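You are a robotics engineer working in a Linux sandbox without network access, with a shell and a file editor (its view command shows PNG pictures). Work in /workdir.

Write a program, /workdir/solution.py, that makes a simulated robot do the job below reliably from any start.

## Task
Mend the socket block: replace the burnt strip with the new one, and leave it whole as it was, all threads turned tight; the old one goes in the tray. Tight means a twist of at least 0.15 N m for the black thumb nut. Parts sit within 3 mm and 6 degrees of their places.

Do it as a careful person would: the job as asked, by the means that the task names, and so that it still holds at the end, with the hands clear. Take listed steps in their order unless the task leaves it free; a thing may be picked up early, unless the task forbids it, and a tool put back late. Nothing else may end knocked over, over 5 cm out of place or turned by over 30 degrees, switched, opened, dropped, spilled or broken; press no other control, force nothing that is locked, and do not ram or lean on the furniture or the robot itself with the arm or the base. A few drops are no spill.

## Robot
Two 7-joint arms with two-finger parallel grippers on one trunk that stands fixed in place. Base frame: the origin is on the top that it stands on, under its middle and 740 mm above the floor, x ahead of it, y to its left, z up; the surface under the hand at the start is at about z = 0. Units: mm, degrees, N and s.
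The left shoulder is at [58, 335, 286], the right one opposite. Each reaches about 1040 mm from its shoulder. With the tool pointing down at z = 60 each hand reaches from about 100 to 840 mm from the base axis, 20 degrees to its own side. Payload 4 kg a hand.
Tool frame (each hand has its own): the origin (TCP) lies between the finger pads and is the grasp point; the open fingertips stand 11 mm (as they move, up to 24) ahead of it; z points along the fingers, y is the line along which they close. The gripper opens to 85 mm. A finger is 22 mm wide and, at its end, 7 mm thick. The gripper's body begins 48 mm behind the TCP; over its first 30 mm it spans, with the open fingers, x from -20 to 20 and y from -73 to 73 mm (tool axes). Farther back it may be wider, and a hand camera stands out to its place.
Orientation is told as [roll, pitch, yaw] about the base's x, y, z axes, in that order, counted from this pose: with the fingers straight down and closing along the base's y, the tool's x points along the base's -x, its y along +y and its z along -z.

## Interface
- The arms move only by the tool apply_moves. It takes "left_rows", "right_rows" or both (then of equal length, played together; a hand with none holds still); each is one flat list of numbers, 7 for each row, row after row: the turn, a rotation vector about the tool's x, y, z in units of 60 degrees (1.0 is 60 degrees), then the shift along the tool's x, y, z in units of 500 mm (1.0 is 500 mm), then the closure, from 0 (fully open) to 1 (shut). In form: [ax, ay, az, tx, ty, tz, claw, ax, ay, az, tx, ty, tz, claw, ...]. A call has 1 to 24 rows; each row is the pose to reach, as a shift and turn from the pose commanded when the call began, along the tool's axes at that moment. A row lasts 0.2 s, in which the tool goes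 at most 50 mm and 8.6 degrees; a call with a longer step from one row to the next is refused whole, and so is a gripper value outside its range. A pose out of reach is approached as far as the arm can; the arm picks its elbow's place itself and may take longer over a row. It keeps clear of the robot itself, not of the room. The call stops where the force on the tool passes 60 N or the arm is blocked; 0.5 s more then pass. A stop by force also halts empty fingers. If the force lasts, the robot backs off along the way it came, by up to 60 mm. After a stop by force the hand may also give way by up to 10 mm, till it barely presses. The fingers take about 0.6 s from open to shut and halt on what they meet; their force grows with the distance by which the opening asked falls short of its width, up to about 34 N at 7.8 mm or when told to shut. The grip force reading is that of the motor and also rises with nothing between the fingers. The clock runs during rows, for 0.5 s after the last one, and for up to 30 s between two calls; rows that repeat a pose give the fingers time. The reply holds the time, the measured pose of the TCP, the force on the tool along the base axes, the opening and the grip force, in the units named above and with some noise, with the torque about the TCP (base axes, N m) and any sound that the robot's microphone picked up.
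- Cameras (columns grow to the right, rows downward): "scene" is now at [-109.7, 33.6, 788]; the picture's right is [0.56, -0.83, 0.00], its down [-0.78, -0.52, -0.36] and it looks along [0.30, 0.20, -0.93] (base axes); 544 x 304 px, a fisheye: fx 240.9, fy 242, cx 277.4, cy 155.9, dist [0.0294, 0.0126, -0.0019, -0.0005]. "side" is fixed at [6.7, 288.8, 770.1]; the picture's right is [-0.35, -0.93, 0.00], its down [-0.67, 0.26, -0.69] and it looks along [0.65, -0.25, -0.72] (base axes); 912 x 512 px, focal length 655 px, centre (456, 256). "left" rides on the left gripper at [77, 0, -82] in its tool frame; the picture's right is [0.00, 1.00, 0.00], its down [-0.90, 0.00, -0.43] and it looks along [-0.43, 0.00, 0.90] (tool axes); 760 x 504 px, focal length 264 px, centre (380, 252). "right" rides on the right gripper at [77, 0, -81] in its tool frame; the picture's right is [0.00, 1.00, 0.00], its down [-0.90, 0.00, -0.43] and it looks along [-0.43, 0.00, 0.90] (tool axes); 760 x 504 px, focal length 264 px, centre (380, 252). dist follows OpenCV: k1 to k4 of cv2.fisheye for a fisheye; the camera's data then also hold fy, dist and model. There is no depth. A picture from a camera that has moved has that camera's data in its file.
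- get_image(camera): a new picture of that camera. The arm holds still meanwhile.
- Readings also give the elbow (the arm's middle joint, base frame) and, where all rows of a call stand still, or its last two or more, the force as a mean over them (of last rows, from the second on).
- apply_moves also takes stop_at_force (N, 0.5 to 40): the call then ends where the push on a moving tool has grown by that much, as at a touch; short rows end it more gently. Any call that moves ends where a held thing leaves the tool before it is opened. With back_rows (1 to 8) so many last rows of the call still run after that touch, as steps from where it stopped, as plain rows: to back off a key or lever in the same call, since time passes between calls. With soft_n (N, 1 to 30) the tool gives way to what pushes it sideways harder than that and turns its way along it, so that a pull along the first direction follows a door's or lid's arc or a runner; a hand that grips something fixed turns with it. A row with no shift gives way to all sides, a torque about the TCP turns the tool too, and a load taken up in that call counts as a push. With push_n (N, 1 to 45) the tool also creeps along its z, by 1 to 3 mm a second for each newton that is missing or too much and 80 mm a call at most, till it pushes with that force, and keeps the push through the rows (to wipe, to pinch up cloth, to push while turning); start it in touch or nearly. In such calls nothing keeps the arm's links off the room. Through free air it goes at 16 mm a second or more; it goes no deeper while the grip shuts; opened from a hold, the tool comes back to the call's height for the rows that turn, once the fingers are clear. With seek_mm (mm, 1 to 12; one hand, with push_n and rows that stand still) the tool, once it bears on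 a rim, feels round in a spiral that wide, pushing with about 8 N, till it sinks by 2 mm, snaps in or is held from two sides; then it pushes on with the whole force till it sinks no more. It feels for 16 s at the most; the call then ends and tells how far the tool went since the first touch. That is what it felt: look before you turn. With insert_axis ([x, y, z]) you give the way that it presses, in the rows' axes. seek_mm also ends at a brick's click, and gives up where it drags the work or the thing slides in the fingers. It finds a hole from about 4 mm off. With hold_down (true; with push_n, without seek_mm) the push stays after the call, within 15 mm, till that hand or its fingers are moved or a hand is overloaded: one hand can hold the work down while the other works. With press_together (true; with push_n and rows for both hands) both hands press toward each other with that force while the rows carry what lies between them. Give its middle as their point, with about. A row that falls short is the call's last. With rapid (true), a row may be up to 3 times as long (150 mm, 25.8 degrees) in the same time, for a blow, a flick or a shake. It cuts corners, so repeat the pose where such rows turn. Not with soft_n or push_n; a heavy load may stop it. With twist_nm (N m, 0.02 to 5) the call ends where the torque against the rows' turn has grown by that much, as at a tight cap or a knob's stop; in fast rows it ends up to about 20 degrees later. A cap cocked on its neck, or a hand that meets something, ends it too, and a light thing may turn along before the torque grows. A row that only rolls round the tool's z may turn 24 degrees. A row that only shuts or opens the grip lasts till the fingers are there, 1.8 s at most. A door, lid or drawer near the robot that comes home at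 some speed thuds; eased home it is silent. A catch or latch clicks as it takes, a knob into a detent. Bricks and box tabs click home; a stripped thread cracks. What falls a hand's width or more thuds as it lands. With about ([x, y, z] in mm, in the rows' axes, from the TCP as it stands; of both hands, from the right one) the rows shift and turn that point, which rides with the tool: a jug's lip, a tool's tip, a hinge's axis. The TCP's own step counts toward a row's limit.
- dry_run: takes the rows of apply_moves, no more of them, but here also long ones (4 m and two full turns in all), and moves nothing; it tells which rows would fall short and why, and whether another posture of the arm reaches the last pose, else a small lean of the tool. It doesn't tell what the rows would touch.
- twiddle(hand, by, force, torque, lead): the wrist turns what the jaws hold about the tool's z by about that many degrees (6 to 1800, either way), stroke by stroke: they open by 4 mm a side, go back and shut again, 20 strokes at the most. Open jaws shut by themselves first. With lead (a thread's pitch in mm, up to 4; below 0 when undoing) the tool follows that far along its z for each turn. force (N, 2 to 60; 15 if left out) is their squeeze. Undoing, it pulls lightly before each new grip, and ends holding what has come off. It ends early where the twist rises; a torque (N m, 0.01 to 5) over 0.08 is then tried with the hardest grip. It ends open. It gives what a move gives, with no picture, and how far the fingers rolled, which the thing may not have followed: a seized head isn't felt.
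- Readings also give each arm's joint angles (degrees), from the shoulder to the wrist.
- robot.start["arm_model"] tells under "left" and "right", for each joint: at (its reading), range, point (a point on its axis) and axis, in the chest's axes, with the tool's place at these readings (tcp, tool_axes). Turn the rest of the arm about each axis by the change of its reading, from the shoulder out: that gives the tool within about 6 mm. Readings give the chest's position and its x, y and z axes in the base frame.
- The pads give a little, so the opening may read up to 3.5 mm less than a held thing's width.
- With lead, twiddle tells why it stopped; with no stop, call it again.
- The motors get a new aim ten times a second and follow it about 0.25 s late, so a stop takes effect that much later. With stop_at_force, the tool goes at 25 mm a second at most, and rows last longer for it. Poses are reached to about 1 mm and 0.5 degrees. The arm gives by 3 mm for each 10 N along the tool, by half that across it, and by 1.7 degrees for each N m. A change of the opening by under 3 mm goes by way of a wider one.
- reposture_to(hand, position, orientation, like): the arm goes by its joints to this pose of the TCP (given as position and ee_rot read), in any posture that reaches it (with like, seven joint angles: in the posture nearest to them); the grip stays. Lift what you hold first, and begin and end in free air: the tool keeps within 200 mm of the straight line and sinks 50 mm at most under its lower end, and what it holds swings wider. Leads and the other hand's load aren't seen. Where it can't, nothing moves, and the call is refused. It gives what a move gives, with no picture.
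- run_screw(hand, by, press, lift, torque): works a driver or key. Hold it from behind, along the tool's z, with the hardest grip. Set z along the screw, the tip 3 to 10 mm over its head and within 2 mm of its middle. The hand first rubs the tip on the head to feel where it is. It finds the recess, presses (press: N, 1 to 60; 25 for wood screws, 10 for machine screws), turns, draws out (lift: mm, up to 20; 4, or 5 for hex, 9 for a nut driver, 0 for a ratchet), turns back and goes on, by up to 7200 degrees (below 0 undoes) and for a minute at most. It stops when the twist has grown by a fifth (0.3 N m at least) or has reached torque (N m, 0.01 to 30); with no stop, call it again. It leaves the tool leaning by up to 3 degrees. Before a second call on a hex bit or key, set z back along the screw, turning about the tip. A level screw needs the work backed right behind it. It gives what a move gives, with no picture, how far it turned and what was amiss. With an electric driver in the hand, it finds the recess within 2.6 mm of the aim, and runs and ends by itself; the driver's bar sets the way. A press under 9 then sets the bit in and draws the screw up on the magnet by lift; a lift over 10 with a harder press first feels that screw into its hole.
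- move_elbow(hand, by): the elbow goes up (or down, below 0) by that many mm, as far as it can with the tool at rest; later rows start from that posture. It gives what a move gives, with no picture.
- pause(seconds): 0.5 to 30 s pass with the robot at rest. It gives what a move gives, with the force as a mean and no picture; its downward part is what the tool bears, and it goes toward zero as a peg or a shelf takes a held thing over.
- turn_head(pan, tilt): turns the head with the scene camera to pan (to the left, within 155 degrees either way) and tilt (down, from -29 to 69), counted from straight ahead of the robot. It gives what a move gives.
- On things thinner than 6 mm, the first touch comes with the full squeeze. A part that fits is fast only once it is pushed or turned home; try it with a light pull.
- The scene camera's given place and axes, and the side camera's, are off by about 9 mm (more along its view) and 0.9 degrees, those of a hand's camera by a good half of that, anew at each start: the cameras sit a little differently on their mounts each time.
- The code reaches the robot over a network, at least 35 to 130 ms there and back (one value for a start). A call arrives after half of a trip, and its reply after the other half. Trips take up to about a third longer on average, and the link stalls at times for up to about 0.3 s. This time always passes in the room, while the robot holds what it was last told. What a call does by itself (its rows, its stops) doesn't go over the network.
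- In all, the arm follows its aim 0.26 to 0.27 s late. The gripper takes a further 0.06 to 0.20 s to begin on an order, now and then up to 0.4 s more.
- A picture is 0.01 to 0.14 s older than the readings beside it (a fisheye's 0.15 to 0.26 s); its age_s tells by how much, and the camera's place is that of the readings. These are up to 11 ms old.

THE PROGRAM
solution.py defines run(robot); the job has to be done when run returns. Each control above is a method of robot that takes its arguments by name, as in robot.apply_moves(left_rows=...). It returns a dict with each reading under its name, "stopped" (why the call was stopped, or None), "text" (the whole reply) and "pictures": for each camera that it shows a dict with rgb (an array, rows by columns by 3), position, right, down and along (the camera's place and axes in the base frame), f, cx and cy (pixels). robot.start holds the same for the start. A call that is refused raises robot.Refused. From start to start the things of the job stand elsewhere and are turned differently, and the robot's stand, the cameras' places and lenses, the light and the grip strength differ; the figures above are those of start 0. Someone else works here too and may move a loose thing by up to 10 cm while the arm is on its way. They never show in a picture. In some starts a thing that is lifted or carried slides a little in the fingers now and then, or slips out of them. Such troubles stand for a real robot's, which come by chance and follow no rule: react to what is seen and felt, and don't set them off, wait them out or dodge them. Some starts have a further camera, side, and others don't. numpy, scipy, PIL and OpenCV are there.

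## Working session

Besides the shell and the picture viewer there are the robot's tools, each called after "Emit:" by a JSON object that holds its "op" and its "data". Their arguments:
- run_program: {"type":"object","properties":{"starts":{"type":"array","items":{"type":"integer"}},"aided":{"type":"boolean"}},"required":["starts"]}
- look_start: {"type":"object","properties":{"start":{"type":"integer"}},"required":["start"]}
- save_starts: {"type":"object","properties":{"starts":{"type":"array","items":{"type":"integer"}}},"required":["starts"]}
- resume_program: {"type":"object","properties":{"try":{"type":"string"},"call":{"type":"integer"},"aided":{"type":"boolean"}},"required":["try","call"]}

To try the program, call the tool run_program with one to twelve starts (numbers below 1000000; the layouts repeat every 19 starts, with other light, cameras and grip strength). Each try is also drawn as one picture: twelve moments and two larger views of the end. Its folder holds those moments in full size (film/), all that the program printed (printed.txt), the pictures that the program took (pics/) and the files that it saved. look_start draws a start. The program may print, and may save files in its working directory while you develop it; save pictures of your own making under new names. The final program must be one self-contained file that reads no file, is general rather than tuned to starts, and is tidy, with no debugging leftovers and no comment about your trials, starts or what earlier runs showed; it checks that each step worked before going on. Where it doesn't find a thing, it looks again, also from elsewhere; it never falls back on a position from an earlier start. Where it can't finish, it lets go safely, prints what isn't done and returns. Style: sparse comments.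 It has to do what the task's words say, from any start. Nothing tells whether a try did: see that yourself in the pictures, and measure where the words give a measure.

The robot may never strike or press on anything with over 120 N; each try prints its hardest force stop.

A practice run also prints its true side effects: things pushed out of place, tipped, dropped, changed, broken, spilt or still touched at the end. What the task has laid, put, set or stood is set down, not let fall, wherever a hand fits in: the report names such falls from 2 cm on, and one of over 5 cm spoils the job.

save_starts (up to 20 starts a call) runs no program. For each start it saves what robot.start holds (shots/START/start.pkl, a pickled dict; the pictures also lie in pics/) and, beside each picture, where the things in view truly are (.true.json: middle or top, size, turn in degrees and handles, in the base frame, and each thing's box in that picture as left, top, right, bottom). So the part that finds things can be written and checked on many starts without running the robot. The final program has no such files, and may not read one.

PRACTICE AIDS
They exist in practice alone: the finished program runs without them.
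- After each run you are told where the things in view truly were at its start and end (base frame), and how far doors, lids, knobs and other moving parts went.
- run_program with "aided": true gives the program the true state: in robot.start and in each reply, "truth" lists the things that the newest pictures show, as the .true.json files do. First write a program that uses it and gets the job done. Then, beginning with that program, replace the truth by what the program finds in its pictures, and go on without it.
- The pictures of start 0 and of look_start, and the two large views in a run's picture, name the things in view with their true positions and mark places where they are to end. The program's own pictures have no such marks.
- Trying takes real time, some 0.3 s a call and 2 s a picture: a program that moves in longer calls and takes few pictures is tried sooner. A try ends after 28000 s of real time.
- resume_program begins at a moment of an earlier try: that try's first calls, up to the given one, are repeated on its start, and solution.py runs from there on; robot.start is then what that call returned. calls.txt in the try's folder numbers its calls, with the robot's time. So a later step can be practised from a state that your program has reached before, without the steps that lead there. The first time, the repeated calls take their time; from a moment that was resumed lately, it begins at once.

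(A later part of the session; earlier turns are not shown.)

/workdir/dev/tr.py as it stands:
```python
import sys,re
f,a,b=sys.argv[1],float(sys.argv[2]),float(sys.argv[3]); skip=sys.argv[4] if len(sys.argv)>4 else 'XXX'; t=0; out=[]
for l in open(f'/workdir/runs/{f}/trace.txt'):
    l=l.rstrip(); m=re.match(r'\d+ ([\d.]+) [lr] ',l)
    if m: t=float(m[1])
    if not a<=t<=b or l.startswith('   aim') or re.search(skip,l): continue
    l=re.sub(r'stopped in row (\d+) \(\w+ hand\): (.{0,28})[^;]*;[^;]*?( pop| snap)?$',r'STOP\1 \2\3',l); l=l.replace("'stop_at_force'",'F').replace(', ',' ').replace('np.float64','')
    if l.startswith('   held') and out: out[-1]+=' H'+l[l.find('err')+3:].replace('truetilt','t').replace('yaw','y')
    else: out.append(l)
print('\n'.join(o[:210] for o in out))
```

Emit:
{"op": "resume_program", "data": {"try": "028_start100", "call": 416, "aided": true}}

```text
start 100: the program ran to its end; ended at 1239 s after 401 calls; force stops 0; side effects: none; picture: runs/045_start100/film.png
truly, at the start (base frame, mm): new strip middle [828.0, -73.0, 18.0], turned 180.0 degrees; orange block cover middle [655.0, 70.0, 30.0], turned 180.0 degrees; white outlet middle [725.0, 70.0, 43.0], turned 180.0 degrees; white outlet middle [655.0, 70.0, 43.0], turned 180.0 degrees; white outlet middle [585.0, 70.0, 43.0], turned 180.0 degrees; black thumb nut middle [786.0, 70.0, 49.0], turned -180.0 degrees; black thumb nut middle [524.0, 70.0, 49.0], turned -180.0 degrees; tray top [372.0, -68.0, 14.0], turned 0.0 degrees; tray middle [372.0, -68.0, 21.0], turned -180.0 degrees; socket block leaflet middle [573.0, -285.0, 133.0], turned -171.0 degrees; plywood repair board middle [655.0, 10.0, 8.0], turned -180.0 degrees; grey socket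 block base middle [630.0, 92.0, 32.0], turned 180.0 degrees
truly, at the end (base frame, mm): blue contact strip middle [657.0, 54.0, 26.0], turned -180.0 degrees; new strip middle [657.0, 83.0, 26.0], turned 180.0 degrees; orange block cover middle [655.0, 290.0, 12.0], turned -180.0 degrees; white outlet middle [725.0, 198.0, 9.0], turned -179.0 degrees; white outlet middle [656.0, 199.0, 9.0], turned -180.0 degrees; white outlet middle [585.0, 198.0, 9.0], turned -180.0 degrees; black thumb nut middle [785.0, 190.0, 8.0], turned -126.0 degrees; black thumb nut middle [526.0, 199.0, 8.0], turned -82.0 degrees; burnt strip middle [374.0, -70.0, 22.0], turned -180.0 degrees; tray top [373.0, -68.0, 14.0], turned 0.0 degrees; grey socket block base middle [632.0, 90.0, 32.0], turned -180.0 degrees; plywood repair board middle [656.0, 10.0, 8.0], turned -180.0 degrees; tray middle [373.0, -68.0, 21.0], turned -180.0 degrees; socket block leaflet middle [573.0, -285.0, 133.0], turned -171.0 degrees
701 DROPPED 36 46 at [-2. 35. 18.] yaw -180 tilt 0 pic 3
915    fitted at [-0. 13. 26.] yaw -180 tilt 0
944 DROPPED -24 46 at [ -6. -52.  16.] yaw 179 tilt 90 pic 26
1040    fitted at [-0. 13. 26.] yaw 180 tilt 0
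1055 cannot drop the fingers met something on their way down
1091 DROPPED -30 46 at [ -4. -49.  16.] yaw 180 tilt 90 pic 46
1239    fitted at [-0. 14. 26.] yaw 180 tilt 0
```

```bash
cd /workdir && grep "^##" runs/045_start100/trace.txt | cut -c1-150 | grep -v "block \[\|located\|touch" | sed -n '3,46p'; python3 dev/tr.py 045_start100 1041 1058 "confirm|picture" | cut -c1-150
```

```text
## 710   study new strip True [-0.9 35.7 10. ] -0.00 tilt 0.0 err [ 1.1  0.4 -0.6] yaw -0.0 truetilt 0
## 746   study new strip True [30.  43.8 10. ] 0.90 tilt 0.0 err [ 1.   0.5 -0.6] yaw -0.1 truetilt 0
## 779   study new strip True [30.1 43.9 10. ] 0.90 tilt 0.0 err [ 1.1 -0.4 -0.6] yaw -0.1 truetilt 0
## 811   study new strip True [30.1 44.  10. ] 0.90 tilt 0.0 err [ 1.1 -0.3 -0.6] yaw -0.1 truetilt 0
## 844   study new strip True [30.  44.2 10. ] 0.90 tilt 0.0 err [ 1.1 -0.1 -0.6] yaw -0.1 truetilt 0
## 878   study new strip True [61.4 52.9 10. ] 1.00 tilt 0.0 err [ 0.5 -0.4 -0.6] yaw -0.0 truetilt 0
## 897   hold new strip err [ 0.8 -0.2 -0.7] yaw 0.2 truetilt 0 changed [0. 0. 0.] [0. 0. 0.]
## 906   seat [ 1.2 -0.5 -0.2]
## 915   study new strip True [ 1.  13.4 18. ] 0.30 tilt 0.0 err [ 1.   0.1 -0.6] yaw 0.3 truetilt 0
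## 915    fitted at [-0. 13. 26.] yaw -180 tilt 0
## 944 DROPPED -24 46 at [ -6. -52.  16.] yaw 179 tilt 90 pic 26
## 944 ==== fit new strip cpu 65
## 957   study new strip True [ -5.5 -52.9  10. ] -0.70 tilt 0.0 err [ 0.7 -0.3 -0.1] yaw 0.4 truetilt 90
## 968   fetch left [579.8  17.4  36.9] -0.57 lean 0.00 23.00 to [479.5 307.6  41.8]
## 1006   study new strip True [-105.2  222.4   24.8] -0.20 tilt 0.9 err [ 1.1 -0.3  0.3] yaw -0.0 truetilt 0
## 1023   hold new strip err [0.9 0.5 2.6] yaw 0.4 truetilt 3 changed [0. 0. 0.] [0. 0. 0.]
## 1031   seat [ 0.4 -0.7  0.4]
## 1040   study new strip True [ 0.5 14.2 18. ] 0.30 tilt 0.0 err [ 0.5  0.8 -0.6] yaw 0.4 truetilt 0
## 1040    fitted at [-0. 13. 26.] yaw 180 tilt 0
## 1055 cannot drop the fingers met something on their way down
## 1067   study new strip True [ 0.5 13.8 18. ] 0.20 tilt 0.0 err [ 0.7  0.3 -0.6] yaw 0.4 truetilt 0
## 1091 DROPPED -30 46 at [ -4. -49.  16.] yaw 180 tilt 90 pic 46
## 1091 ==== fit new strip cpu 89
## 1102   study new strip True [ -3.7 -47.9  10. ] 0.30 tilt 0.0 err [ 0.6  0.3 -0.1] yaw 0.4 truetilt 90
## 1143   study new strip True [-27.7 -72.4  10. ] 0.40 tilt 0.0 err [ 0.6 -0.2 -0.1] yaw 0.5 truetilt 90
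## 1154   fetch left [677.6  -2.8  36.9] 0.47 lean 0.00 37.00 to [664.2 340.3  41.8]
## 1201   study new strip True [ -4.4 222.6  23.2] 60.00 tilt 0.2 err [ 0.5  0.8 -1.4] yaw 0.1 truetilt 0
## 1220   hold new strip err [ 0.7 -0.  -1.2] yaw 0.5 truetilt 0 changed [0. 0. 0.] [0. 0. 0.]
## 1230   seat [ 0.7  0.1 -0.5]
## 1239   study new strip True [ 0.7 14.1 18. ] -0.30 tilt 0.0 err [ 0.9  0.3 -0.6] yaw -0.2 truetilt 0
## 1239    fitted at [-0. 14. 26.] yaw 180 tilt 0
246 1045.5 l travel<view<check_block  p[637.1 68.8 155.7] w85.1 g0 f[0.7 -0.3 -0.8] tq[-0.03 0.0 -0.02]
## 1047   block [657.   69.7  -0.1] 0.25
249 1047.6 l travel<view<look_at  p[638.1 82.3 170.3] w85.1 g0 f[0.8 -0.4 -0.3] tq[0.02 -0.03 0.01]
## 1049   located new strip [ 0.9 13.5 18. ] 0.20 tilt 0.0 err [ 0.8  0.2 -0.6] yaw 0.4 truetilt 0
252 1050.4 l travel<reach_for<take  p[622.9 82.9 95.2] w30.1 g0 f[0.0 -0.9 -0.9] tq[-0.01 0.04 -0.01]
253 1051.3 l settle<reach_for<take  p[622.9 82.9 67.8] w30.1 g0 f[0.1 0.3 0.5] tq[-0.02 -0.04 -0.02]
256 1054.7 l descend<reach_for<take {F: 8} p[623.9 82.6 55.4] w30.1 g0 f[0.2 -0.6 -0.3] tq[0.01 0.05 0.0] STOP4 the force on the tool change
## 1055 cannot drop the fingers met something on their way down
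257 1055.7 l grip<recover  p[622.9 83.0 55.3] w39.9 g0 f[-0.37 0.4 0.41] tq[0.01 0.02 0.01]
258 1056.9 l back_off<recover  p[623.2 82.6 101.3] w39.9 g0 f[0.4 0.3 0.5] tq[0.01 0.02 0.02]
259 1057.6 r travel<rest<recover  p[387.9 -287.4 481.9] w19.9 g0 f[-0.6 0.3 -0.2] tq[0.03 -0.01 0.02]
```

```bash
cd /workdir && python3 dev/tr.py 045_start100 712 875 "confirm|picture|view|rest|settle|##" | cut -c1-170
```

```text
38 726.4 l travel<drag<fetch_strip  p[620.3 107.4 95.1] w0.0 g31 f[-0.3 0.3 -0.8] tq[0.0 -0.03 0.03]
40 730.1 l drag<fetch_strip<fit {F: 2} p[621.6 105.7 48.9] w0.0 g28 f[-0.4 0.5 0.9] tq[0.0 -0.03 0.0] STOP11 the force on the tool change
41 732.4 l drag<fetch_strip<fit {'push_n': 4} p[654.9 113.3 48.7] w0.0 g28 f[-2.9 -0.2 5.9] tq[0.02 0.0 0.02]
42 733.6 l back_off<drag<fetch_strip  p[655.0 114.1 90.9] w0.0 g30 f[-1.0 -0.8 0.3] tq[0.04 0.02 0.01]
54 763.9 l travel<drag<fetch_strip  p[654.9 114.3 91.0] w0.1 g29 f[0.2 -0.2 0.8] tq[-0.02 -0.03 0.0]
57 769.0 l drag<fetch_strip<fit {F: 2} p[651.8 113.5 48.8] w0.1 g29 f[0.3 0.4 1.1] tq[0.0 0.02 -0.02] STOP10 the force on the tool change
58 771.4 l drag<fetch_strip<fit {'push_n': 4} p[684.7 122.7 48.9] w0.1 g29 f[-2.9 -0.5 4.8] tq[-0.06 0.05 -0.05]
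59 772.5 l back_off<drag<fetch_strip  p[684.7 123.0 93.5] w0.1 g28 f[-0.3 -0.5 0.4] tq[0.01 0.03 0.0]
68 794.7 l travel<drag<fetch_strip  p[652.8 112.7 93.6] w0.0 g31 f[0.4 0.7 0.3] tq[0.01 -0.01 -0.04]
71 799.9 l drag<fetch_strip<fit {F: 2} p[651.2 113.0 49.0] w0.0 g28 f[0.9 -0.5 -0.5] tq[0.01 0.0 0.0] STOP10 the force on the tool change
72 802.3 l drag<fetch_strip<fit {'push_n': 4} p[684.7 122.6 48.9] w0.0 g30 f[-2.8 -1.3 5.6] tq[-0.04 0.12 -0.02]
73 803.5 l back_off<drag<fetch_strip  p[684.4 123.4 92.4] w0.0 g30 f[-0.4 0.1 -0.3] tq[0.01 0.01 -0.03]
82 827.2 l travel<drag<fetch_strip  p[655.3 111.6 92.8] w0.1 g31 f[-0.3 -1.0 0.8] tq[-0.03 0.01 -0.01]
85 832.2 l drag<fetch_strip<fit {F: 2} p[651.5 112.9 48.9] w0.1 g30 f[-0.9 -0.4 -0.1] tq[-0.02 0.0 0.01] STOP10 the force on the tool change
86 834.7 l drag<fetch_strip<fit {'push_n': 4} p[684.6 121.9 48.8] w0.1 g30 f[-3.4 -0.3 4.8] tq[-0.02 0.04 -0.02]
87 835.9 l back_off<drag<fetch_strip  p[684.0 122.4 91.9] w0.1 g30 f[0.2 0.0 -0.3] tq[0.05 -0.03 0.0]
96 858.6 l travel<drag<fetch_strip  p[650.1 115.1 91.1] w0.1 g31 f[-0.1 -0.1 -0.7] tq[0.0 -0.01 -0.01]
99 863.1 l drag<fetch_strip<fit {F: 2} p[653.4 113.0 48.6] w0.1 g28 f[0.2 1.1 0.2] tq[-0.02 0.0 -0.02] STOP10 the force on the tool change
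100 865.6 l drag<fetch_strip<fit {'push_n': 4} p[686.7 122.1 48.8] w0.1 g28 f[-1.1 0.0 4.4] tq[-0.01 0.0 0.01]
101 866.8 l back_off<drag<fetch_strip  p[685.8 122.2 92.8] w0.1 g31 f[0.6 0.0 -0.8] tq[0.02 -0.01 0.02]
```

```bash
cd /workdir; ls; wc -l src/*.py src_030/solution_clean.py; cat dev/build.sh; diff -rq src src_030
```

```text
dev
pics
runs
shots
solution.py
src
src_014
src_016
src_020
src_022
src_023
src_027
src_028
src_030
src_040
start0
tools_layout.py
   400 src/a_core.py
   126 src/b_parts.py
   319 src/c_sight.py
    40 src/c_truth.py
  1071 src/d_job.py
   106 src/z_dev.py
  1848 src_030/solution_clean.py
  3910 total
cd /workdir; cat src/a_core.py src/b_parts.py src/c_sight.py src/d_job.py > solution.py
[ "$1" = dev ] && cat src/z_dev.py >> solution.py
[ -n "$2" ] && cat $2 >> solution.py
python3 -c "import ast;ast.parse(open('solution.py').read())"; wc -l solution.py
Files src/a_core.py and src_030/a_core.py differ
Files src/b_parts.py and src_030/b_parts.py differ
Files src/c_sight.py and src_030/c_sight.py differ
Files src/d_job.py and src_030/d_job.py differ
Only in src_030: solution_clean.py
Files src/z_dev.py and src_030/z_dev.py differ
```

```bash
cd /workdir; cat src/d_job.py
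```

```text
# ---------------------------------------------------------------- moving about

class Mover:
    def __init__(self, robot):
        self.rig = Rig(robot)
        self.worker, self.helper = self.rig.arms
        self.solids = {'table': Solid(box(6000, 6000, 0, -100), 0)}
        self.parts, self.load, self.block, self.wall = [], None, None, None
        self.chance = np.random.default_rng(0)

    def obstacles(self, without=()):
        parts = [part for part in self.parts if part.pose and part not in (*without, self.load)]
        return ([solid for name, solid in self.solids.items() if name not in without]
                + [Solid(part.pose.at(wall)) for part in parts for wall in part.kind.walls])

    def gap(self, arm, q, solids, load=None):
        balls = arm.balls(q, arm.opening or arm.width)
        if load is not None:
            balls = np.vstack([balls, placed(arm.forward(q)[0], load)])
        other = self.rig.other(arm)
        gaps = [solid.gap(balls) for solid in solids] + [apart(balls, other.balls(other.q, other.width)) - 8]
        return -1e3 if arm is self.helper and self.wall.gap(balls) < 0 else min(gaps)

    def passes(self, arm, postures, solids, load=None, margin=6., ends=()):
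        """Whether the arm keeps the margin all along, or as much of it as it has at the given ends."""
        if not postures:
            return False
        margin = min([margin] + [self.gap(arm, postures[end], solids) - 1.5 for end in ends])
        return all(self.gap(arm, q, solids, load) >= margin for q in postures)

    def posture(self, arm, pose, solids=None, margin=0.):
        solids = self.obstacles() if solids is None else solids
        for swivel in (0, -20, 20, -40, 40):
            q = arm.solve(pose, swivel)
            if q is not None and self.gap(arm, q, solids) >= margin:
                return q
        return None

    def travel(self, arm, pose, goal=None):
        """Takes the empty hand to a pose in free air: in straight lines if it can, else by its joints."""
        solids = self.obstacles()
        goal = self.posture(arm, pose, solids) if goal is None else goal
        if goal is None:
            raise Barred(f'the {arm.side} arm has no room for a pose')

        def raised(start):
            return start.moved(UP * max(0, 120 - start.p[2]))
        for stops in ([pose], [raised(arm.aim), raised(pose), pose]):
            postures = arm.trace(arm.q, [arm.aim, *through([arm.aim, *stops], 15, 6)])
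            if postures and np.abs(postures[-1] - goal).max() < 40 and self.passes(arm, postures, solids, ends=(0, -1)):
                for stop in stops:
                    if norm(stop.p - arm.aim.p) > 1 or stop is pose:
                        arm.go(stop)
                return
        leave, swings = self.detour(arm, pose, goal, solids)
        arm.go(leave)
        for q in swings:
            arm.swing(q)
        arm.go(pose, 25)

    def detour(self, arm, pose, goal, solids):
        """A pose to draw back to, and postures to swing through from there to a clear approach of the goal."""
        def clear(a, b):
            # A swing that strays too far from the straight line would be replanned by the robot, blind to the room.
            postures = list(np.linspace(a, b, 2 + int(np.abs(b - a).max() / 2)))
            path = np.array([arm.forward(q)[0].p for q in postures[::3] + [b]])
            stray = norm(path[:, None] - np.linspace(path[0], path[-1], 20)).min(1).max()
            sink = path[[0, -1], 2].min() - path[:, 2].min()
            return stray < 185 and sink < 40 and self.passes(arm, postures, solids, margin=20)
        firsts, lasts = trees = [[(away, [q]) for away, q in self.exits(arm, *end, solids)]
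                                 for end in ((arm.aim, arm.q), (pose, goal))]
        for (_, last), (leave, first) in product(lasts, firsts):
            if clear(*first, *last):
                return leave, last
        folded = self.resting(arm, goal)
        blends = self.chance.dirichlet((1, 1, 1), 100) @ np.array([folded, arm.q, goal])
        for via in (folded, *self.chance.normal(blends, 15)):
            if arm.leeway(via) < 0 or arm.forward(via)[0].p[2] < 150:
                continue
            first, last = links = [next((way for way in tree if clear(via, way[1][-1])), None) for tree in trees]
            if first and last:
                return first[0], [*first[1][1:], via, *last[1][::-1]]
            for tree, link in zip(trees, links):
                if link and len(tree) < 15:
                    tree.append((link[0], [*link[1], via]))
        raise Barred(f'the {arm.side} arm has no clear way')

    def exits(self, arm, pose, q, solids):
        """Poses that a clear, straight move up and inward leads to, with their postures."""
        outward, sideways = arm.wrist(pose) * (1, 1, 0), self.block.R[:, 1] * np.sign(self.block.local(pose.p)[1])
        for up, aside in ((0, 0), (60, 0), (130, 0), (60, 40), (130, 70)):
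            back = outward / norm(outward) * np.clip(norm(outward) - 660, 0, up / 3)
            away = pose.moved(UP * up - back - sideways * aside)
            postures = arm.trace(q, [pose] + between(pose, away, 15))
            if self.passes(arm, postures, solids, ends=(0,)):
                yield away, postures[-1]

    def resting(self, arm, q):
        """A folded posture, high up and turned a little inward of the block's line."""
        inward = -np.sign(self.block.local(arm.shoulder)[1] - self.block.local(self.rig.other(arm).shoulder)[1])
        turn = (self.block.heading + 7 * inward) * arm.axes[0, 2]
        return np.array([turn, 4, 0, 70, 0, 106, np.clip(q[6], -140, 140)])

    def rest(self, arm):
        q = self.resting(arm, arm.q)
        if np.abs(arm.q - q).max() > 3:
            self.travel(arm, arm.forward(q)[0], q)

    def back_off(self, arm, by=45.):
        level = abs(arm.aim.R[2, 1]) < .5
        for way in (UP * by, UP * by * .7 - arm.aim.R[:, 2] * by, -arm.aim.R[:, 2] * by):
            if level and arm.trace(arm.q, between(arm.aim, arm.aim.moved(way), 10)):
                break
        arm.shift(way, 20)


# ---------------------------------------------------------------- keeping track of the things

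class Finder(Mover):
    def __init__(self, robot):
        super().__init__(robot)
        self.eyes = Eyes(self.rig)
        self.nuts = [Part(NUT, (u, 0, COVER_TOP)) for u in STUDS]
        self.outlets = [Part(OUTLET, seat) for seat in SEATS]
        self.cover = Part(COVER, (0, 0, BASE_TOP))
        self.burnt = Part(BURNT, (0, CHANNEL, BASE_TOP), [SCRAP])
        self.new = Part(NEW, (0, CHANNEL, BASE_TOP), ROLLED)
        self.tray = Part(TRAY, (0, 0, 0))
        self.parts = [*self.nuts, *self.outlets, self.cover, self.burnt, self.new, self.tray]
        self.candidates = (guess for shots in self.glimpses() for guess in rough_blocks(shots))
        self.survey, self.bare = [], None

    def glimpses(self):
        yield list(self.eyes.first.values())
        for pan in (0, 45, -45):
            self.rig.call('turn_head', pan=pan, tilt=55)
            yield [self.eyes.picture('scene'), *map(self.eyes.shoot, self.rig.arms)]

    def share_work(self):
        self.worker, self.helper = sorted(self.rig.arms, key=lambda arm: norm(arm.shoulder - self.block.p))
        # The room beyond the helper's shoulder is unknown, so that arm stays on this side of it.
        outer = self.block.local(self.helper.shoulder)[1]
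        self.wall = Solid(self.block.at(box(6000, 200, 2000) + ACROSS * (outer + np.sign(outer) * 175)), 0)
        self.wall.margin = min(0, self.wall.gap(self.helper.balls(self.helper.q, 85)) - 5)
        self.helper.shift(UP * max(0, 400 - self.helper.pose.p[2]))
        self.rest(self.helper)

    def find_block(self):
        guess = next(self.candidates, None)
        if guess is None:
            raise Stuck('the socket block does not show')
        self.block = guess
        self.solids['unseen'] = Solid(self.block.at(box(900, 900, 80)))
        self.share_work()

        def glance(place, heading, lean):
            self.travel(self.worker, self.block @ Pose(place, tool(heading, lean)))
            return self.eyes.shoot(self.worker)
        wide = [glance((-150, 40, 260), 0, 20), glance((20, 30, 230), -10, 35)]
        block = find(BLOCK, wide[1:], self.block, 100, ways=LEVELLED)
        if block is None:
            raise Setback('the socket block is not where it seemed to be')
        self.block = flat(block.p * (1, 1, 0), block.heading)
        close = [glance(*view) for view in (((-10, 0, 120), 0, 20), ((0, 20, 110), -80, 0),
                                            ((-20, 0, 110), 0, 0), ((0, -20, 110), 80, 0))]
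        self.survey = wide + close
        self.move_block(self.eyes.calibrate(self.worker, self.survey, self.block))
        for part in (*self.nuts, *self.outlets, self.cover, self.burnt):
            part.pose, part.steady = self.block @ part.home, True

    def look_round(self):
        self.eyes.leaflet = leaflet = find_leaflet(self.survey, self.block)
        if leaflet:
            self.solids['leaflet'] = Solid(leaflet.at(LEAFLET.corners), 8)
            for shot in self.survey:
                shot.hide(LEAFLET.corners, leaflet, 6)
        else:
            self.solids['leaflet'] = Solid(self.block.at(box(600, 200, 265) + ACROSS * (BOARD[0, 1] - 140)))
        self.solids.pop('unseen', None)
        self.bare = bare_wood(self.survey, self.block)
        self.search(self.tray, self.block.at((BOARD[0, 0] / 2, BOARD[:, 1].mean(), 0)))
        self.search(self.new, self.block.at((BOARD[1, 0] / 2, BOARD[:, 1].mean(), 0)), self.survey[1::-1])

    def move_block(self, block):
        """Takes note of the block's pose; what sits on it goes along."""
        for part in self.parts:
            if part.pose and self.on_block(part):
                part.pose = block @ self.block.inverse() @ part.pose
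        self.block = block

        self.solids['board'] = Solid(block.at(box(*(BOARD[1] - BOARD[0]), BOARD_TOP) + (*BOARD.mean(0), 0)), 0)
        self.solids.update({name: Solid(block.at(box(*size) + (u, v, 0))) for name, (size, u, v) in FIXTURES.items()})

    def on_block(self, part):
        u, v, z = self.block.local(part.pose.p)
        return abs(u) < 150 and abs(v) < 29 and z > BASE_TOP - 4

    def at_home(self, part, pose=None):
        off = (self.block @ part.home).inverse() @ (pose or part.pose)
        top = off.p[2] + abs(off.R[2, 0]) * part.kind.size[0] / 2
        high = {COVER: 7, BURNT: 8, NEW: 3.5}.get(part.kind, 2.5)
        askew = max(off.tilt, abs(wrap(off.heading, part.kind.period)))
        return part.kind is part.lies[0] and norm(off.p[:2]) < 3 and -4 < top < high and askew < 8

    def check_block(self):
        kind = BLOCK if all(map(self.at_home, self.outlets)) else BASE
        for distance in (240, 320, 240):
            shot = self.view(self.block.at(UP * BASE_TOP), distance, self.block.heading, (17, 35, 0))
            block = find(kind, [shot], self.block, 150)
            if block is not None:
                shift = norm(block.p - self.block.p)
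                self.move_block(block)
                if shift < 15 and distance < 300:
                    return
        raise Setback(f'the {kind.name} does not show well')

    def view(self, point, distance, heading=None, leans=(0, 17, 35, 50, 65), aside=0):
        """Takes a picture from where the worker's camera sees the point clear of the fingers."""
        arm = self.worker
        if arm.opening < 85:
            arm.grip(85.)
        azimuth = arm.azimuth(point)
        headings = [azimuth, azimuth - 30, azimuth + 30] if heading is None else [heading, azimuth]
        for back, heading, lean, side in product((distance, distance + 70), headings, leans, {aside, -aside}):
            R = tool(heading, lean)
            ray = R @ spin(-ACROSS * (17 if distance < 200 else 24)) @ UP
            pose = Pose(point - ray * back - R @ (77, side, -82), R)
            q = self.posture(arm, pose, margin=15)
            if q is not None:
                with suppress(Barred):
                    self.travel(arm, pose, q)
                    return self.eyes.shoot(arm)
        raise Barred('there is no place to look from')

    def look_at(self, kind, pose, aside=0):
        top, turn = pose.at(UP * kind.size[2]), wrap(pose.heading - self.block.heading, 180)
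        if not kind.long:
            return self.view(top, 165, self.block.heading, aside=aside)
        return self.view(top, 240, self.block.heading + turn * (abs(turn) < 40), (17, 35, 50, 65, 0), aside)

    def others(self, part):
        return [other.pose for other in self.parts if other.kind is part.kind and other is not part]

    def study(self, part, guess):
        """Looks for the part next to the guess from two sides, which tell its height too. True if it is there."""
        kind, others, guess = part.kind, self.others(part), part.kind.upright(guess)
        shots = [self.look_at(kind, guess)]
        level = (find(lie, shots, guess, 60, others, TILTED if kind.long else LEVELLED) for lie in part.lies)
        rough = next(filter(None, level), None) or find_tipped(kind, shots, guess.p, 60, others, .6)
        if rough is None:
            return False
        rough = kind.upright(rough)
        if norm((rough.p - guess.p)[:2]) > 30:
            shots = [self.look_at(kind, rough)]
        pose = self.measure(part, [*shots, self.look_at(kind, rough, 60)], rough)
        if pose is None or kind.among(pose, others):
            part.kind = kind
            return False
        part.pose, part.steady = pose, True
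        return True

    def measure(self, part, shots, rough):
        """The part's pose in these shots: at home, level on table or board, or however else it lies; or None."""
        fits = [(lie, *confirm(lie, shots, rough, TILTED if lie.long else LEVELLED)) for lie in part.lies]
        part.kind, pose, sure = fits[0]
        if sure < .8 or not self.at_home(part, pose):
            fits[1:] = [entry for entry in fits[1:] if entry[2] > .8]
            part.kind, pose, sure = max(fits, key=lambda entry: explained(entry[0].marks[0], shots, entry[1]))
        kind = part.kind

        def resting(z):
            return confirm(kind, shots, flat((*pose.p[:2], self.block.p[2] + z), pose.heading))[0]
        if sure < (.85 if kind is NUT else .68) or not -6 < pose.p[2] < 70:
            pose = None
        elif self.at_home(part, pose):
            return resting(part.home.p[2])
        floor = BOARD_TOP * (board_inset(self.block, (pose or rough).p) > 0)
        if pose and abs(pose.p[2] - self.block.p[2] - floor) < 2.5 and pose.tilt < 1.5:
            pose = resting(floor)
        else:
            pose = find_tipped(kind, shots, rough.p, 20, self.others(part)) or pose
        if pose and kind is NUT and pose.tilt < 45 and collar_up(shots, pose):
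            return pose @ Pose(UP * 17, spin(AHEAD * 180))
        return pose
< truncated lines 285-753 >
...ges

    def perches(self):
        """Poses on the parked cover from which the fallen strip tips toward its foot, the lower finger being free."""
        perches, kind = [], self.new.kind
        for u, heading, roll in product(range(-105, 106, 35), range(-90, 90, 15), ROLLED[kind]):
            pose = self.cover.pose @ flat((u, 0, COVER.size[2]), heading) @ Pose(np.zeros(3), spin(AHEAD * roll))
            perches.append((.3 * abs(heading), pose.moved(pose.p - kind.foot(pose))))
        return perches

    def plan_fetch(self, stages):
        solids, plans = self.obstacles((self.new,)), []
        for count, (arm, grip, point, opening, strip) in enumerate(self.far_grips(self.new.pose)):
            if count > 80 or len(plans) > 5:
                break
            away, arm.opening = UP * 35 - grip.R[:, 2] * 20, opening
            start = self.posture(arm, grip.moved(away), solids, 4)
            descent = start is not None and arm.trace(start, between(grip.moved(away), grip, 10))
            if not self.untried(grip) or not descent or self.gap(arm, descent[-1], solids) < 0:
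                continue
            held = grip.inverse() @ strip
            load, ends, hand = placed(held, self.new.kind.balls), [], hand_balls(30)
            for cost, stage in stages:
                end = self.tool_for(NEW, held, stage, facing(grip))
                turn = abs(wrap(stage.heading - strip.heading, 180))
                ends.append((cost + .3 * norm(end.p - grip.p) + .5 * turn, end))
            ends = ((cost, end) for cost, end in sorted(ends, key=lambda entry: entry[0]) if arm.at_ease(end)
                    and all(solid.gap(placed(end, hand)) > 4 * (solid.margin > 0) for solid in solids))
            for _, (cost, end) in zip(range(12), ends):
                if self.lowest_way(arm, descent[-1], grip, end, load, solids, 8):
                    plans.append((cost, arm, grip, point, opening, away, start, end))
                    break
            if plans and plans[-1][0] < 400:
                break
        return min(plans, key=lambda plan: plan[0])[1:] if plans else None

    def move_strip(self, arm, grip, point, opening, away, start, end):
        self.tried.append(grip)
        self.reach_for(arm, self.new, grip, opening, away, start)
        self.close_on(arm, self.new, point)
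        self.set_down(arm, end)
        self.new.pose = flat(self.new.kind.foot(self.new.pose), self.new.pose.heading)
        self.rest(self.helper)

    def fetch_strip(self):
        """Brings the new strip to where the worker can take it, and the right way up once the cover is off."""
        for _ in range(6):
            rolled = self.new.kind in ROLLED and not self.on_block(self.cover)
            if rolled:
                self.locate(self.cover)
            elif self.choose_grip(self.new, self.new.pose, self.block @ self.new.home):
                return
            self.rest(self.worker)
            plan = rolled and self.plan_fetch(self.perches()) or self.plan_fetch(self.stages())
            if plan:
                self.move_strip(*plan)
            else:
                self.drag(self.new)
            self.locate(self.new)
        raise Setback('the new strip is still not ready to hand')

    def lay_out(self):
        self.locate(self.new)
        self.fetch_strip()
        small = [*self.outlets, *self.nuts]
        for order in ([*small, self.cover], [self.cover, *small]):
            for part in order:
                part.spot = None
            with suppress(Setback):
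                return [self.spot(part) for part in order]
        raise Setback('there is no room to put the parts aside')

    def plan_strokes(self, nut):
        """The lean, middle heading and half sweep of the longest strokes that the arm can give the nut."""
        arm, point = self.worker, self.block.at(nut.home.p) + UP * 25
        middle, best = arm.azimuth(point), None
        for lean in (0, 20, 28):
            q = arm.solve(pinch(point, middle, lean, NUT.clear, NUT.held))
            for half in (150, 120, 90, 70, 60, 55, 50, 45, 40, 30) if q is not None else ():
                ways = [self.stroke(point, lean, middle, middle + side * half, 0, 8) for side in (-1, 1)]
                if all(self.passes(arm, arm.trace(q, way), [self.solids['leaflet']], margin=15) for way in ways):
                    best = (lean, middle, half) if best is None or half > best[2] + 15 else best
                    break
        if best is None:
            raise Stuck('a thumb nut is out of reach')
        return best

    @staticmethod
    def stroke(point, lean, start, end, rise=0., step=None):
        n = max(1, int(np.ceil(abs(end - start) / (step or (8 if lean else 22)))))
        return [pinch(point + UP * rise * k / n, start + (end - start) * k / n, lean, NUT.clear, NUT.held)
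                for k in range(1, n + 1)]

    def heading_near(self, middle):
        return middle + wrap(facing(self.worker.aim) - middle)

    def turn_to(self, point, lean, middle, heading, rise=0., step=None, **options):
        """Turns the hand round the nut's axis."""
        arm, now = self.worker, self.heading_near(middle)
        start = pinch(point, now, lean, NUT.clear, NUT.held)
        if norm(start.p - arm.aim.p) > .01 or norm(rotvec(start.R.T @ arm.aim.R)) > .01:
            arm.go(start, 10)
        return arm.play(self.stroke(point, lean, now, heading, rise, step), **options)

    def regrip(self, point, lean, middle, heading):
        if abs(self.heading_near(middle) - heading) > 2:
            self.worker.grip(NUT.opening)
            self.turn_to(point, lean, middle, heading)
        self.worker.grip(0.)
        if not NUT.fills(self.worker.width):
            raise Setback('the fingers lost the thumb nut')

    def unscrew(self, nut):
        arm, point = self.worker, self.block.at(nut.home.p)
        lean, middle, half = self.plan_strokes(nut)
        start, end, lead = middle - half, middle + half, PITCH * half / 180
        risen = np.clip(nut.pose.p[2] - point[2] - 1, 0, THREAD)
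        arm.opening, nut.steady = NUT.opening, False
        self.travel(arm, pinch(point + UP * 30, middle, lean, NUT.clear, NUT.held))
        self.turn_to(point + UP * 30, lean, middle, start)
        arm.settle(pinch(point + UP * (risen + 18), start, lean, NUT.clear, NUT.held), .8)
        self.descend(arm, nut, pinch(point + UP * risen, start, lean, NUT.clear, NUT.held))
        while risen < 2 * THREAD:
            here = point + UP * min(risen, THREAD)
            nut.pose = flat(here)
            self.regrip(here, lean, middle, start)
            self.turn_to(here, lean, middle, end, lead if lean and risen < THREAD else 0)
            risen += lead
            if risen > THREAD + .1:
                self.note_hold(arm, nut, here)
                if self.comes_free(arm):
                    self.turn_to(point + UP * (THREAD + 8), lean, middle, middle)
                    return
                self.load = None
        raise Setback('a thumb nut does not come off')

    def tighten(self, point, lean, middle, half):
        """Turns the nut on in small steps from a fresh grip; gives the highest twist over three steps running."""
        arm, twists, best = self.worker, [], 0.
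        self.regrip(point, lean, middle, middle + half)
        for pose in self.stroke(point, lean, middle + half, middle - half, step=4):
            arm.go(pose)
            twists.append(arm.torque[2] + np.cross(arm.pose.p - point, arm.force)[2] / 1000)
            best = max(best, sum(twists[-3:]) / 3)
            if best > FIRM:
                break
        return best

    def screw_on(self, nut, lean, middle, half):
        arm, point, left, twists = self.worker, self.block.at(nut.home.p), THREAD, []
        self.load, nut.pose = None, flat(point + UP * THREAD)
        while left > -THREAD:
            start = self.heading_near(middle)
            lead = PITCH * (start - middle + half) / 360
            met = self.turn_to(point + UP * max(left, 0), lean, middle, middle - half,
                               -lead if lean and left > 0 else 0, 5 if left - lead < .7 else None, twist_nm=.12)
            left -= PITCH * (start - self.heading_near(middle)) / 360
            here = point + UP * max(left, 0)
            if met:
                twists.append(self.tighten(here, lean, middle, min(half, 45)))
                left -= PITCH / 6
            # A weak grip slips off the lobes before the nut is firm; then it has to be tight twice over.
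            if max(twists, default=0) > FIRM or sum(twist > TIGHT for twist in twists) > 1:
                arm.grip(NUT.opening)
                self.back_off(arm)
                return
            self.regrip(here, lean, middle, middle + half)
        raise Setback('a thumb nut does not draw tight')

    def on_stud(self, nut):
        off = nut.pose.p - self.block.at(nut.home.p)
        return norm(off[:2]) < 8 and -5 < off[2] < THREAD + 3

    def remove(self, part):
        """Takes a thumb nut or the cover off the block and puts it aside."""
        self.check_block()
        self.locate(part)
        if not self.parked(part):
            if part.kind is NUT and self.on_stud(part):
                self.unscrew(part)
            else:
                self.take(part, self.spot(part))
            self.park(part)

    def remove_outlet(self, outlet):
        arm, last = self.worker, outlet is self.outlets[-1]
        u = STUDS[-1] if last else OUTLETS[-1]
        if self.holding is None:
            self.check_block()
            self.locate(outlet)
            if self.parked(outlet):
                return
        if self.at_home(outlet) and self.holding != u:
            self.release_block()
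            self.travel(arm, pinch(self.spot(outlet).p + UP * 60, self.block.heading, 0, 0, 40))
            self.hold_block(u, outlet)
        self.take(outlet, self.spot(outlet))
        self.park(outlet)
        if last:
            self.release_block()
            self.rest(self.helper)
            self.rig.snaps = 0

    def in_tray(self):
        ends = self.tray.pose.local(self.burnt.pose.at(box(*BURNT.size)))
        return np.all(np.abs(ends) < np.array(TRAY.size) / (2, 2, 1) + (0, 0, 3))

    def discard_strip(self):
        self.locate(self.tray)
        self.check_block()
        self.locate(self.burnt)
        if not self.in_tray():
            target = self.tray.pose @ Pose(UP * TRAY_FLOOR)
            self.take(self.burnt, target)
            self.set_down(self.worker, self.tool_for(BURNT, self.held, target))
            self.locate(self.burnt)
            self.locate(self.tray)
        if not self.in_tray():
            raise Setback('the burnt strip is not in the tray')

    def found_home(self, part):
        self.locate(part)
        if self.on_block(part) and not self.at_home(part):
            with suppress(Setback):
                self.check_block()
            part.steady = False
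            self.locate(part)
        return self.at_home(part)

    def fit(self, part, mouth, force):
        if self.on_block(part) and self.found_home(part):
            return
        if self.on_block(part):
            self.take(part, self.spot(part))
            self.park(part)
        self.check_block()
        self.locate(part)
        if part is self.new:
            self.fetch_strip()
        target = self.block @ part.home
        self.take(part, target)
        self.put_in(self.tool_for(part.kind, self.held, target), mouth, force)
        self.let_go(self.worker)
        if not self.found_home(part):
            raise Setback(f'the {part.kind.name} is not in its place')

    def fit_nut(self, nut):
        self.check_block()
        lean, middle, half = self.plan_strokes(nut)
        self.locate(nut)
        target = (self.block @ nut.home).moved(UP * THREAD)
        if self.on_stud(nut):
            self.unscrew(nut)
        else:
            self.take(nut, target, (lean,))
        self.put_in(self.tool_for(NUT, self.held, target, middle), 6, 6)
        self.screw_on(nut, lean, middle, half)
        nut.pose = self.block @ nut.home
        if not self.found_home(nut):
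            raise Setback('a thumb nut is tight before it is down')

    def press_outlets(self):
        """Presses the outlets down, unless all have been heard to snap home and stay there."""
        arm = self.worker
        if self.rig.snaps < len(self.outlets):
            self.check_block()
            arm.grip(0.)
            for outlet in self.outlets:
                top = pinch(outlet.pose.at(UP * OUTLET.size[2]), self.block.heading, 0, 0, 0)
                self.travel(arm, top.moved(UP * 12))
                if not arm.go(arm.corrected(top.moved(-UP * 8)), 2, stop_at_force=3):
                    raise Setback('the fingers did not find an outlet')
                arm.press(12)
                arm.shift(UP * 20)
            self.rig.snaps = len(self.outlets)

    def steps(self):
        ends = list(zip(('far', 'near'), self.nuts))
        places = list(zip(('far', 'middle', 'near'), self.outlets))
        return [('find the block', self.find_block),
                ('find the tray and the new strip', self.look_round),
                ('bring the new strip within reach', self.lay_out),
                *[(f'take off the {end} thumb nut', self.remove, nut) for end, nut in ends],
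                ('take off the cover', self.remove, self.cover),
                *[(f'pull off the {place} outlet', self.remove_outlet, outlet) for place, outlet in places],
                ('put the burnt strip in the tray', self.discard_strip),
                ('fit the new strip', self.fit, self.new, 5, 5),
                *[(f'snap on the {place} outlet', self.fit, outlet, 6, 8) for place, outlet in places],
                ('put on the cover', self.fit, self.cover, 16, 5),
                ('see that the outlets are home', self.press_outlets),
                *[(f'screw the {end} thumb nut tight', self.fit_nut, nut) for end, nut in reversed(ends)],
                ('see that the outlets stayed home', self.press_outlets),
                ('take the hand away', lambda: self.rest(self.worker))]

    def attempt(self, step, *arguments, tries=9):
        for _ in range(tries):
            try:
                return step(*arguments)
            except MISHAPS as mishap:
                print(f'Setback: {mishap}.')
                with suppress(*MISHAPS):
                    self.recover()
        raise Stuck('a step failed every time')


def run(robot):
    job = Job(robot)
    steps = job.steps()
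    try:
        while steps:
            job.attempt(*steps[0][1:])
            steps.pop(0)
        print('The socket block is mended and the burnt strip is in the tray.')
    except Exception as reason:
        with suppress(Exception):
            job.recover()
            if job.block:
                job.rest(job.worker)
        print(f'Stopped: {reason}. Not done: {"; ".join(step[0] for step in steps)}.')
```

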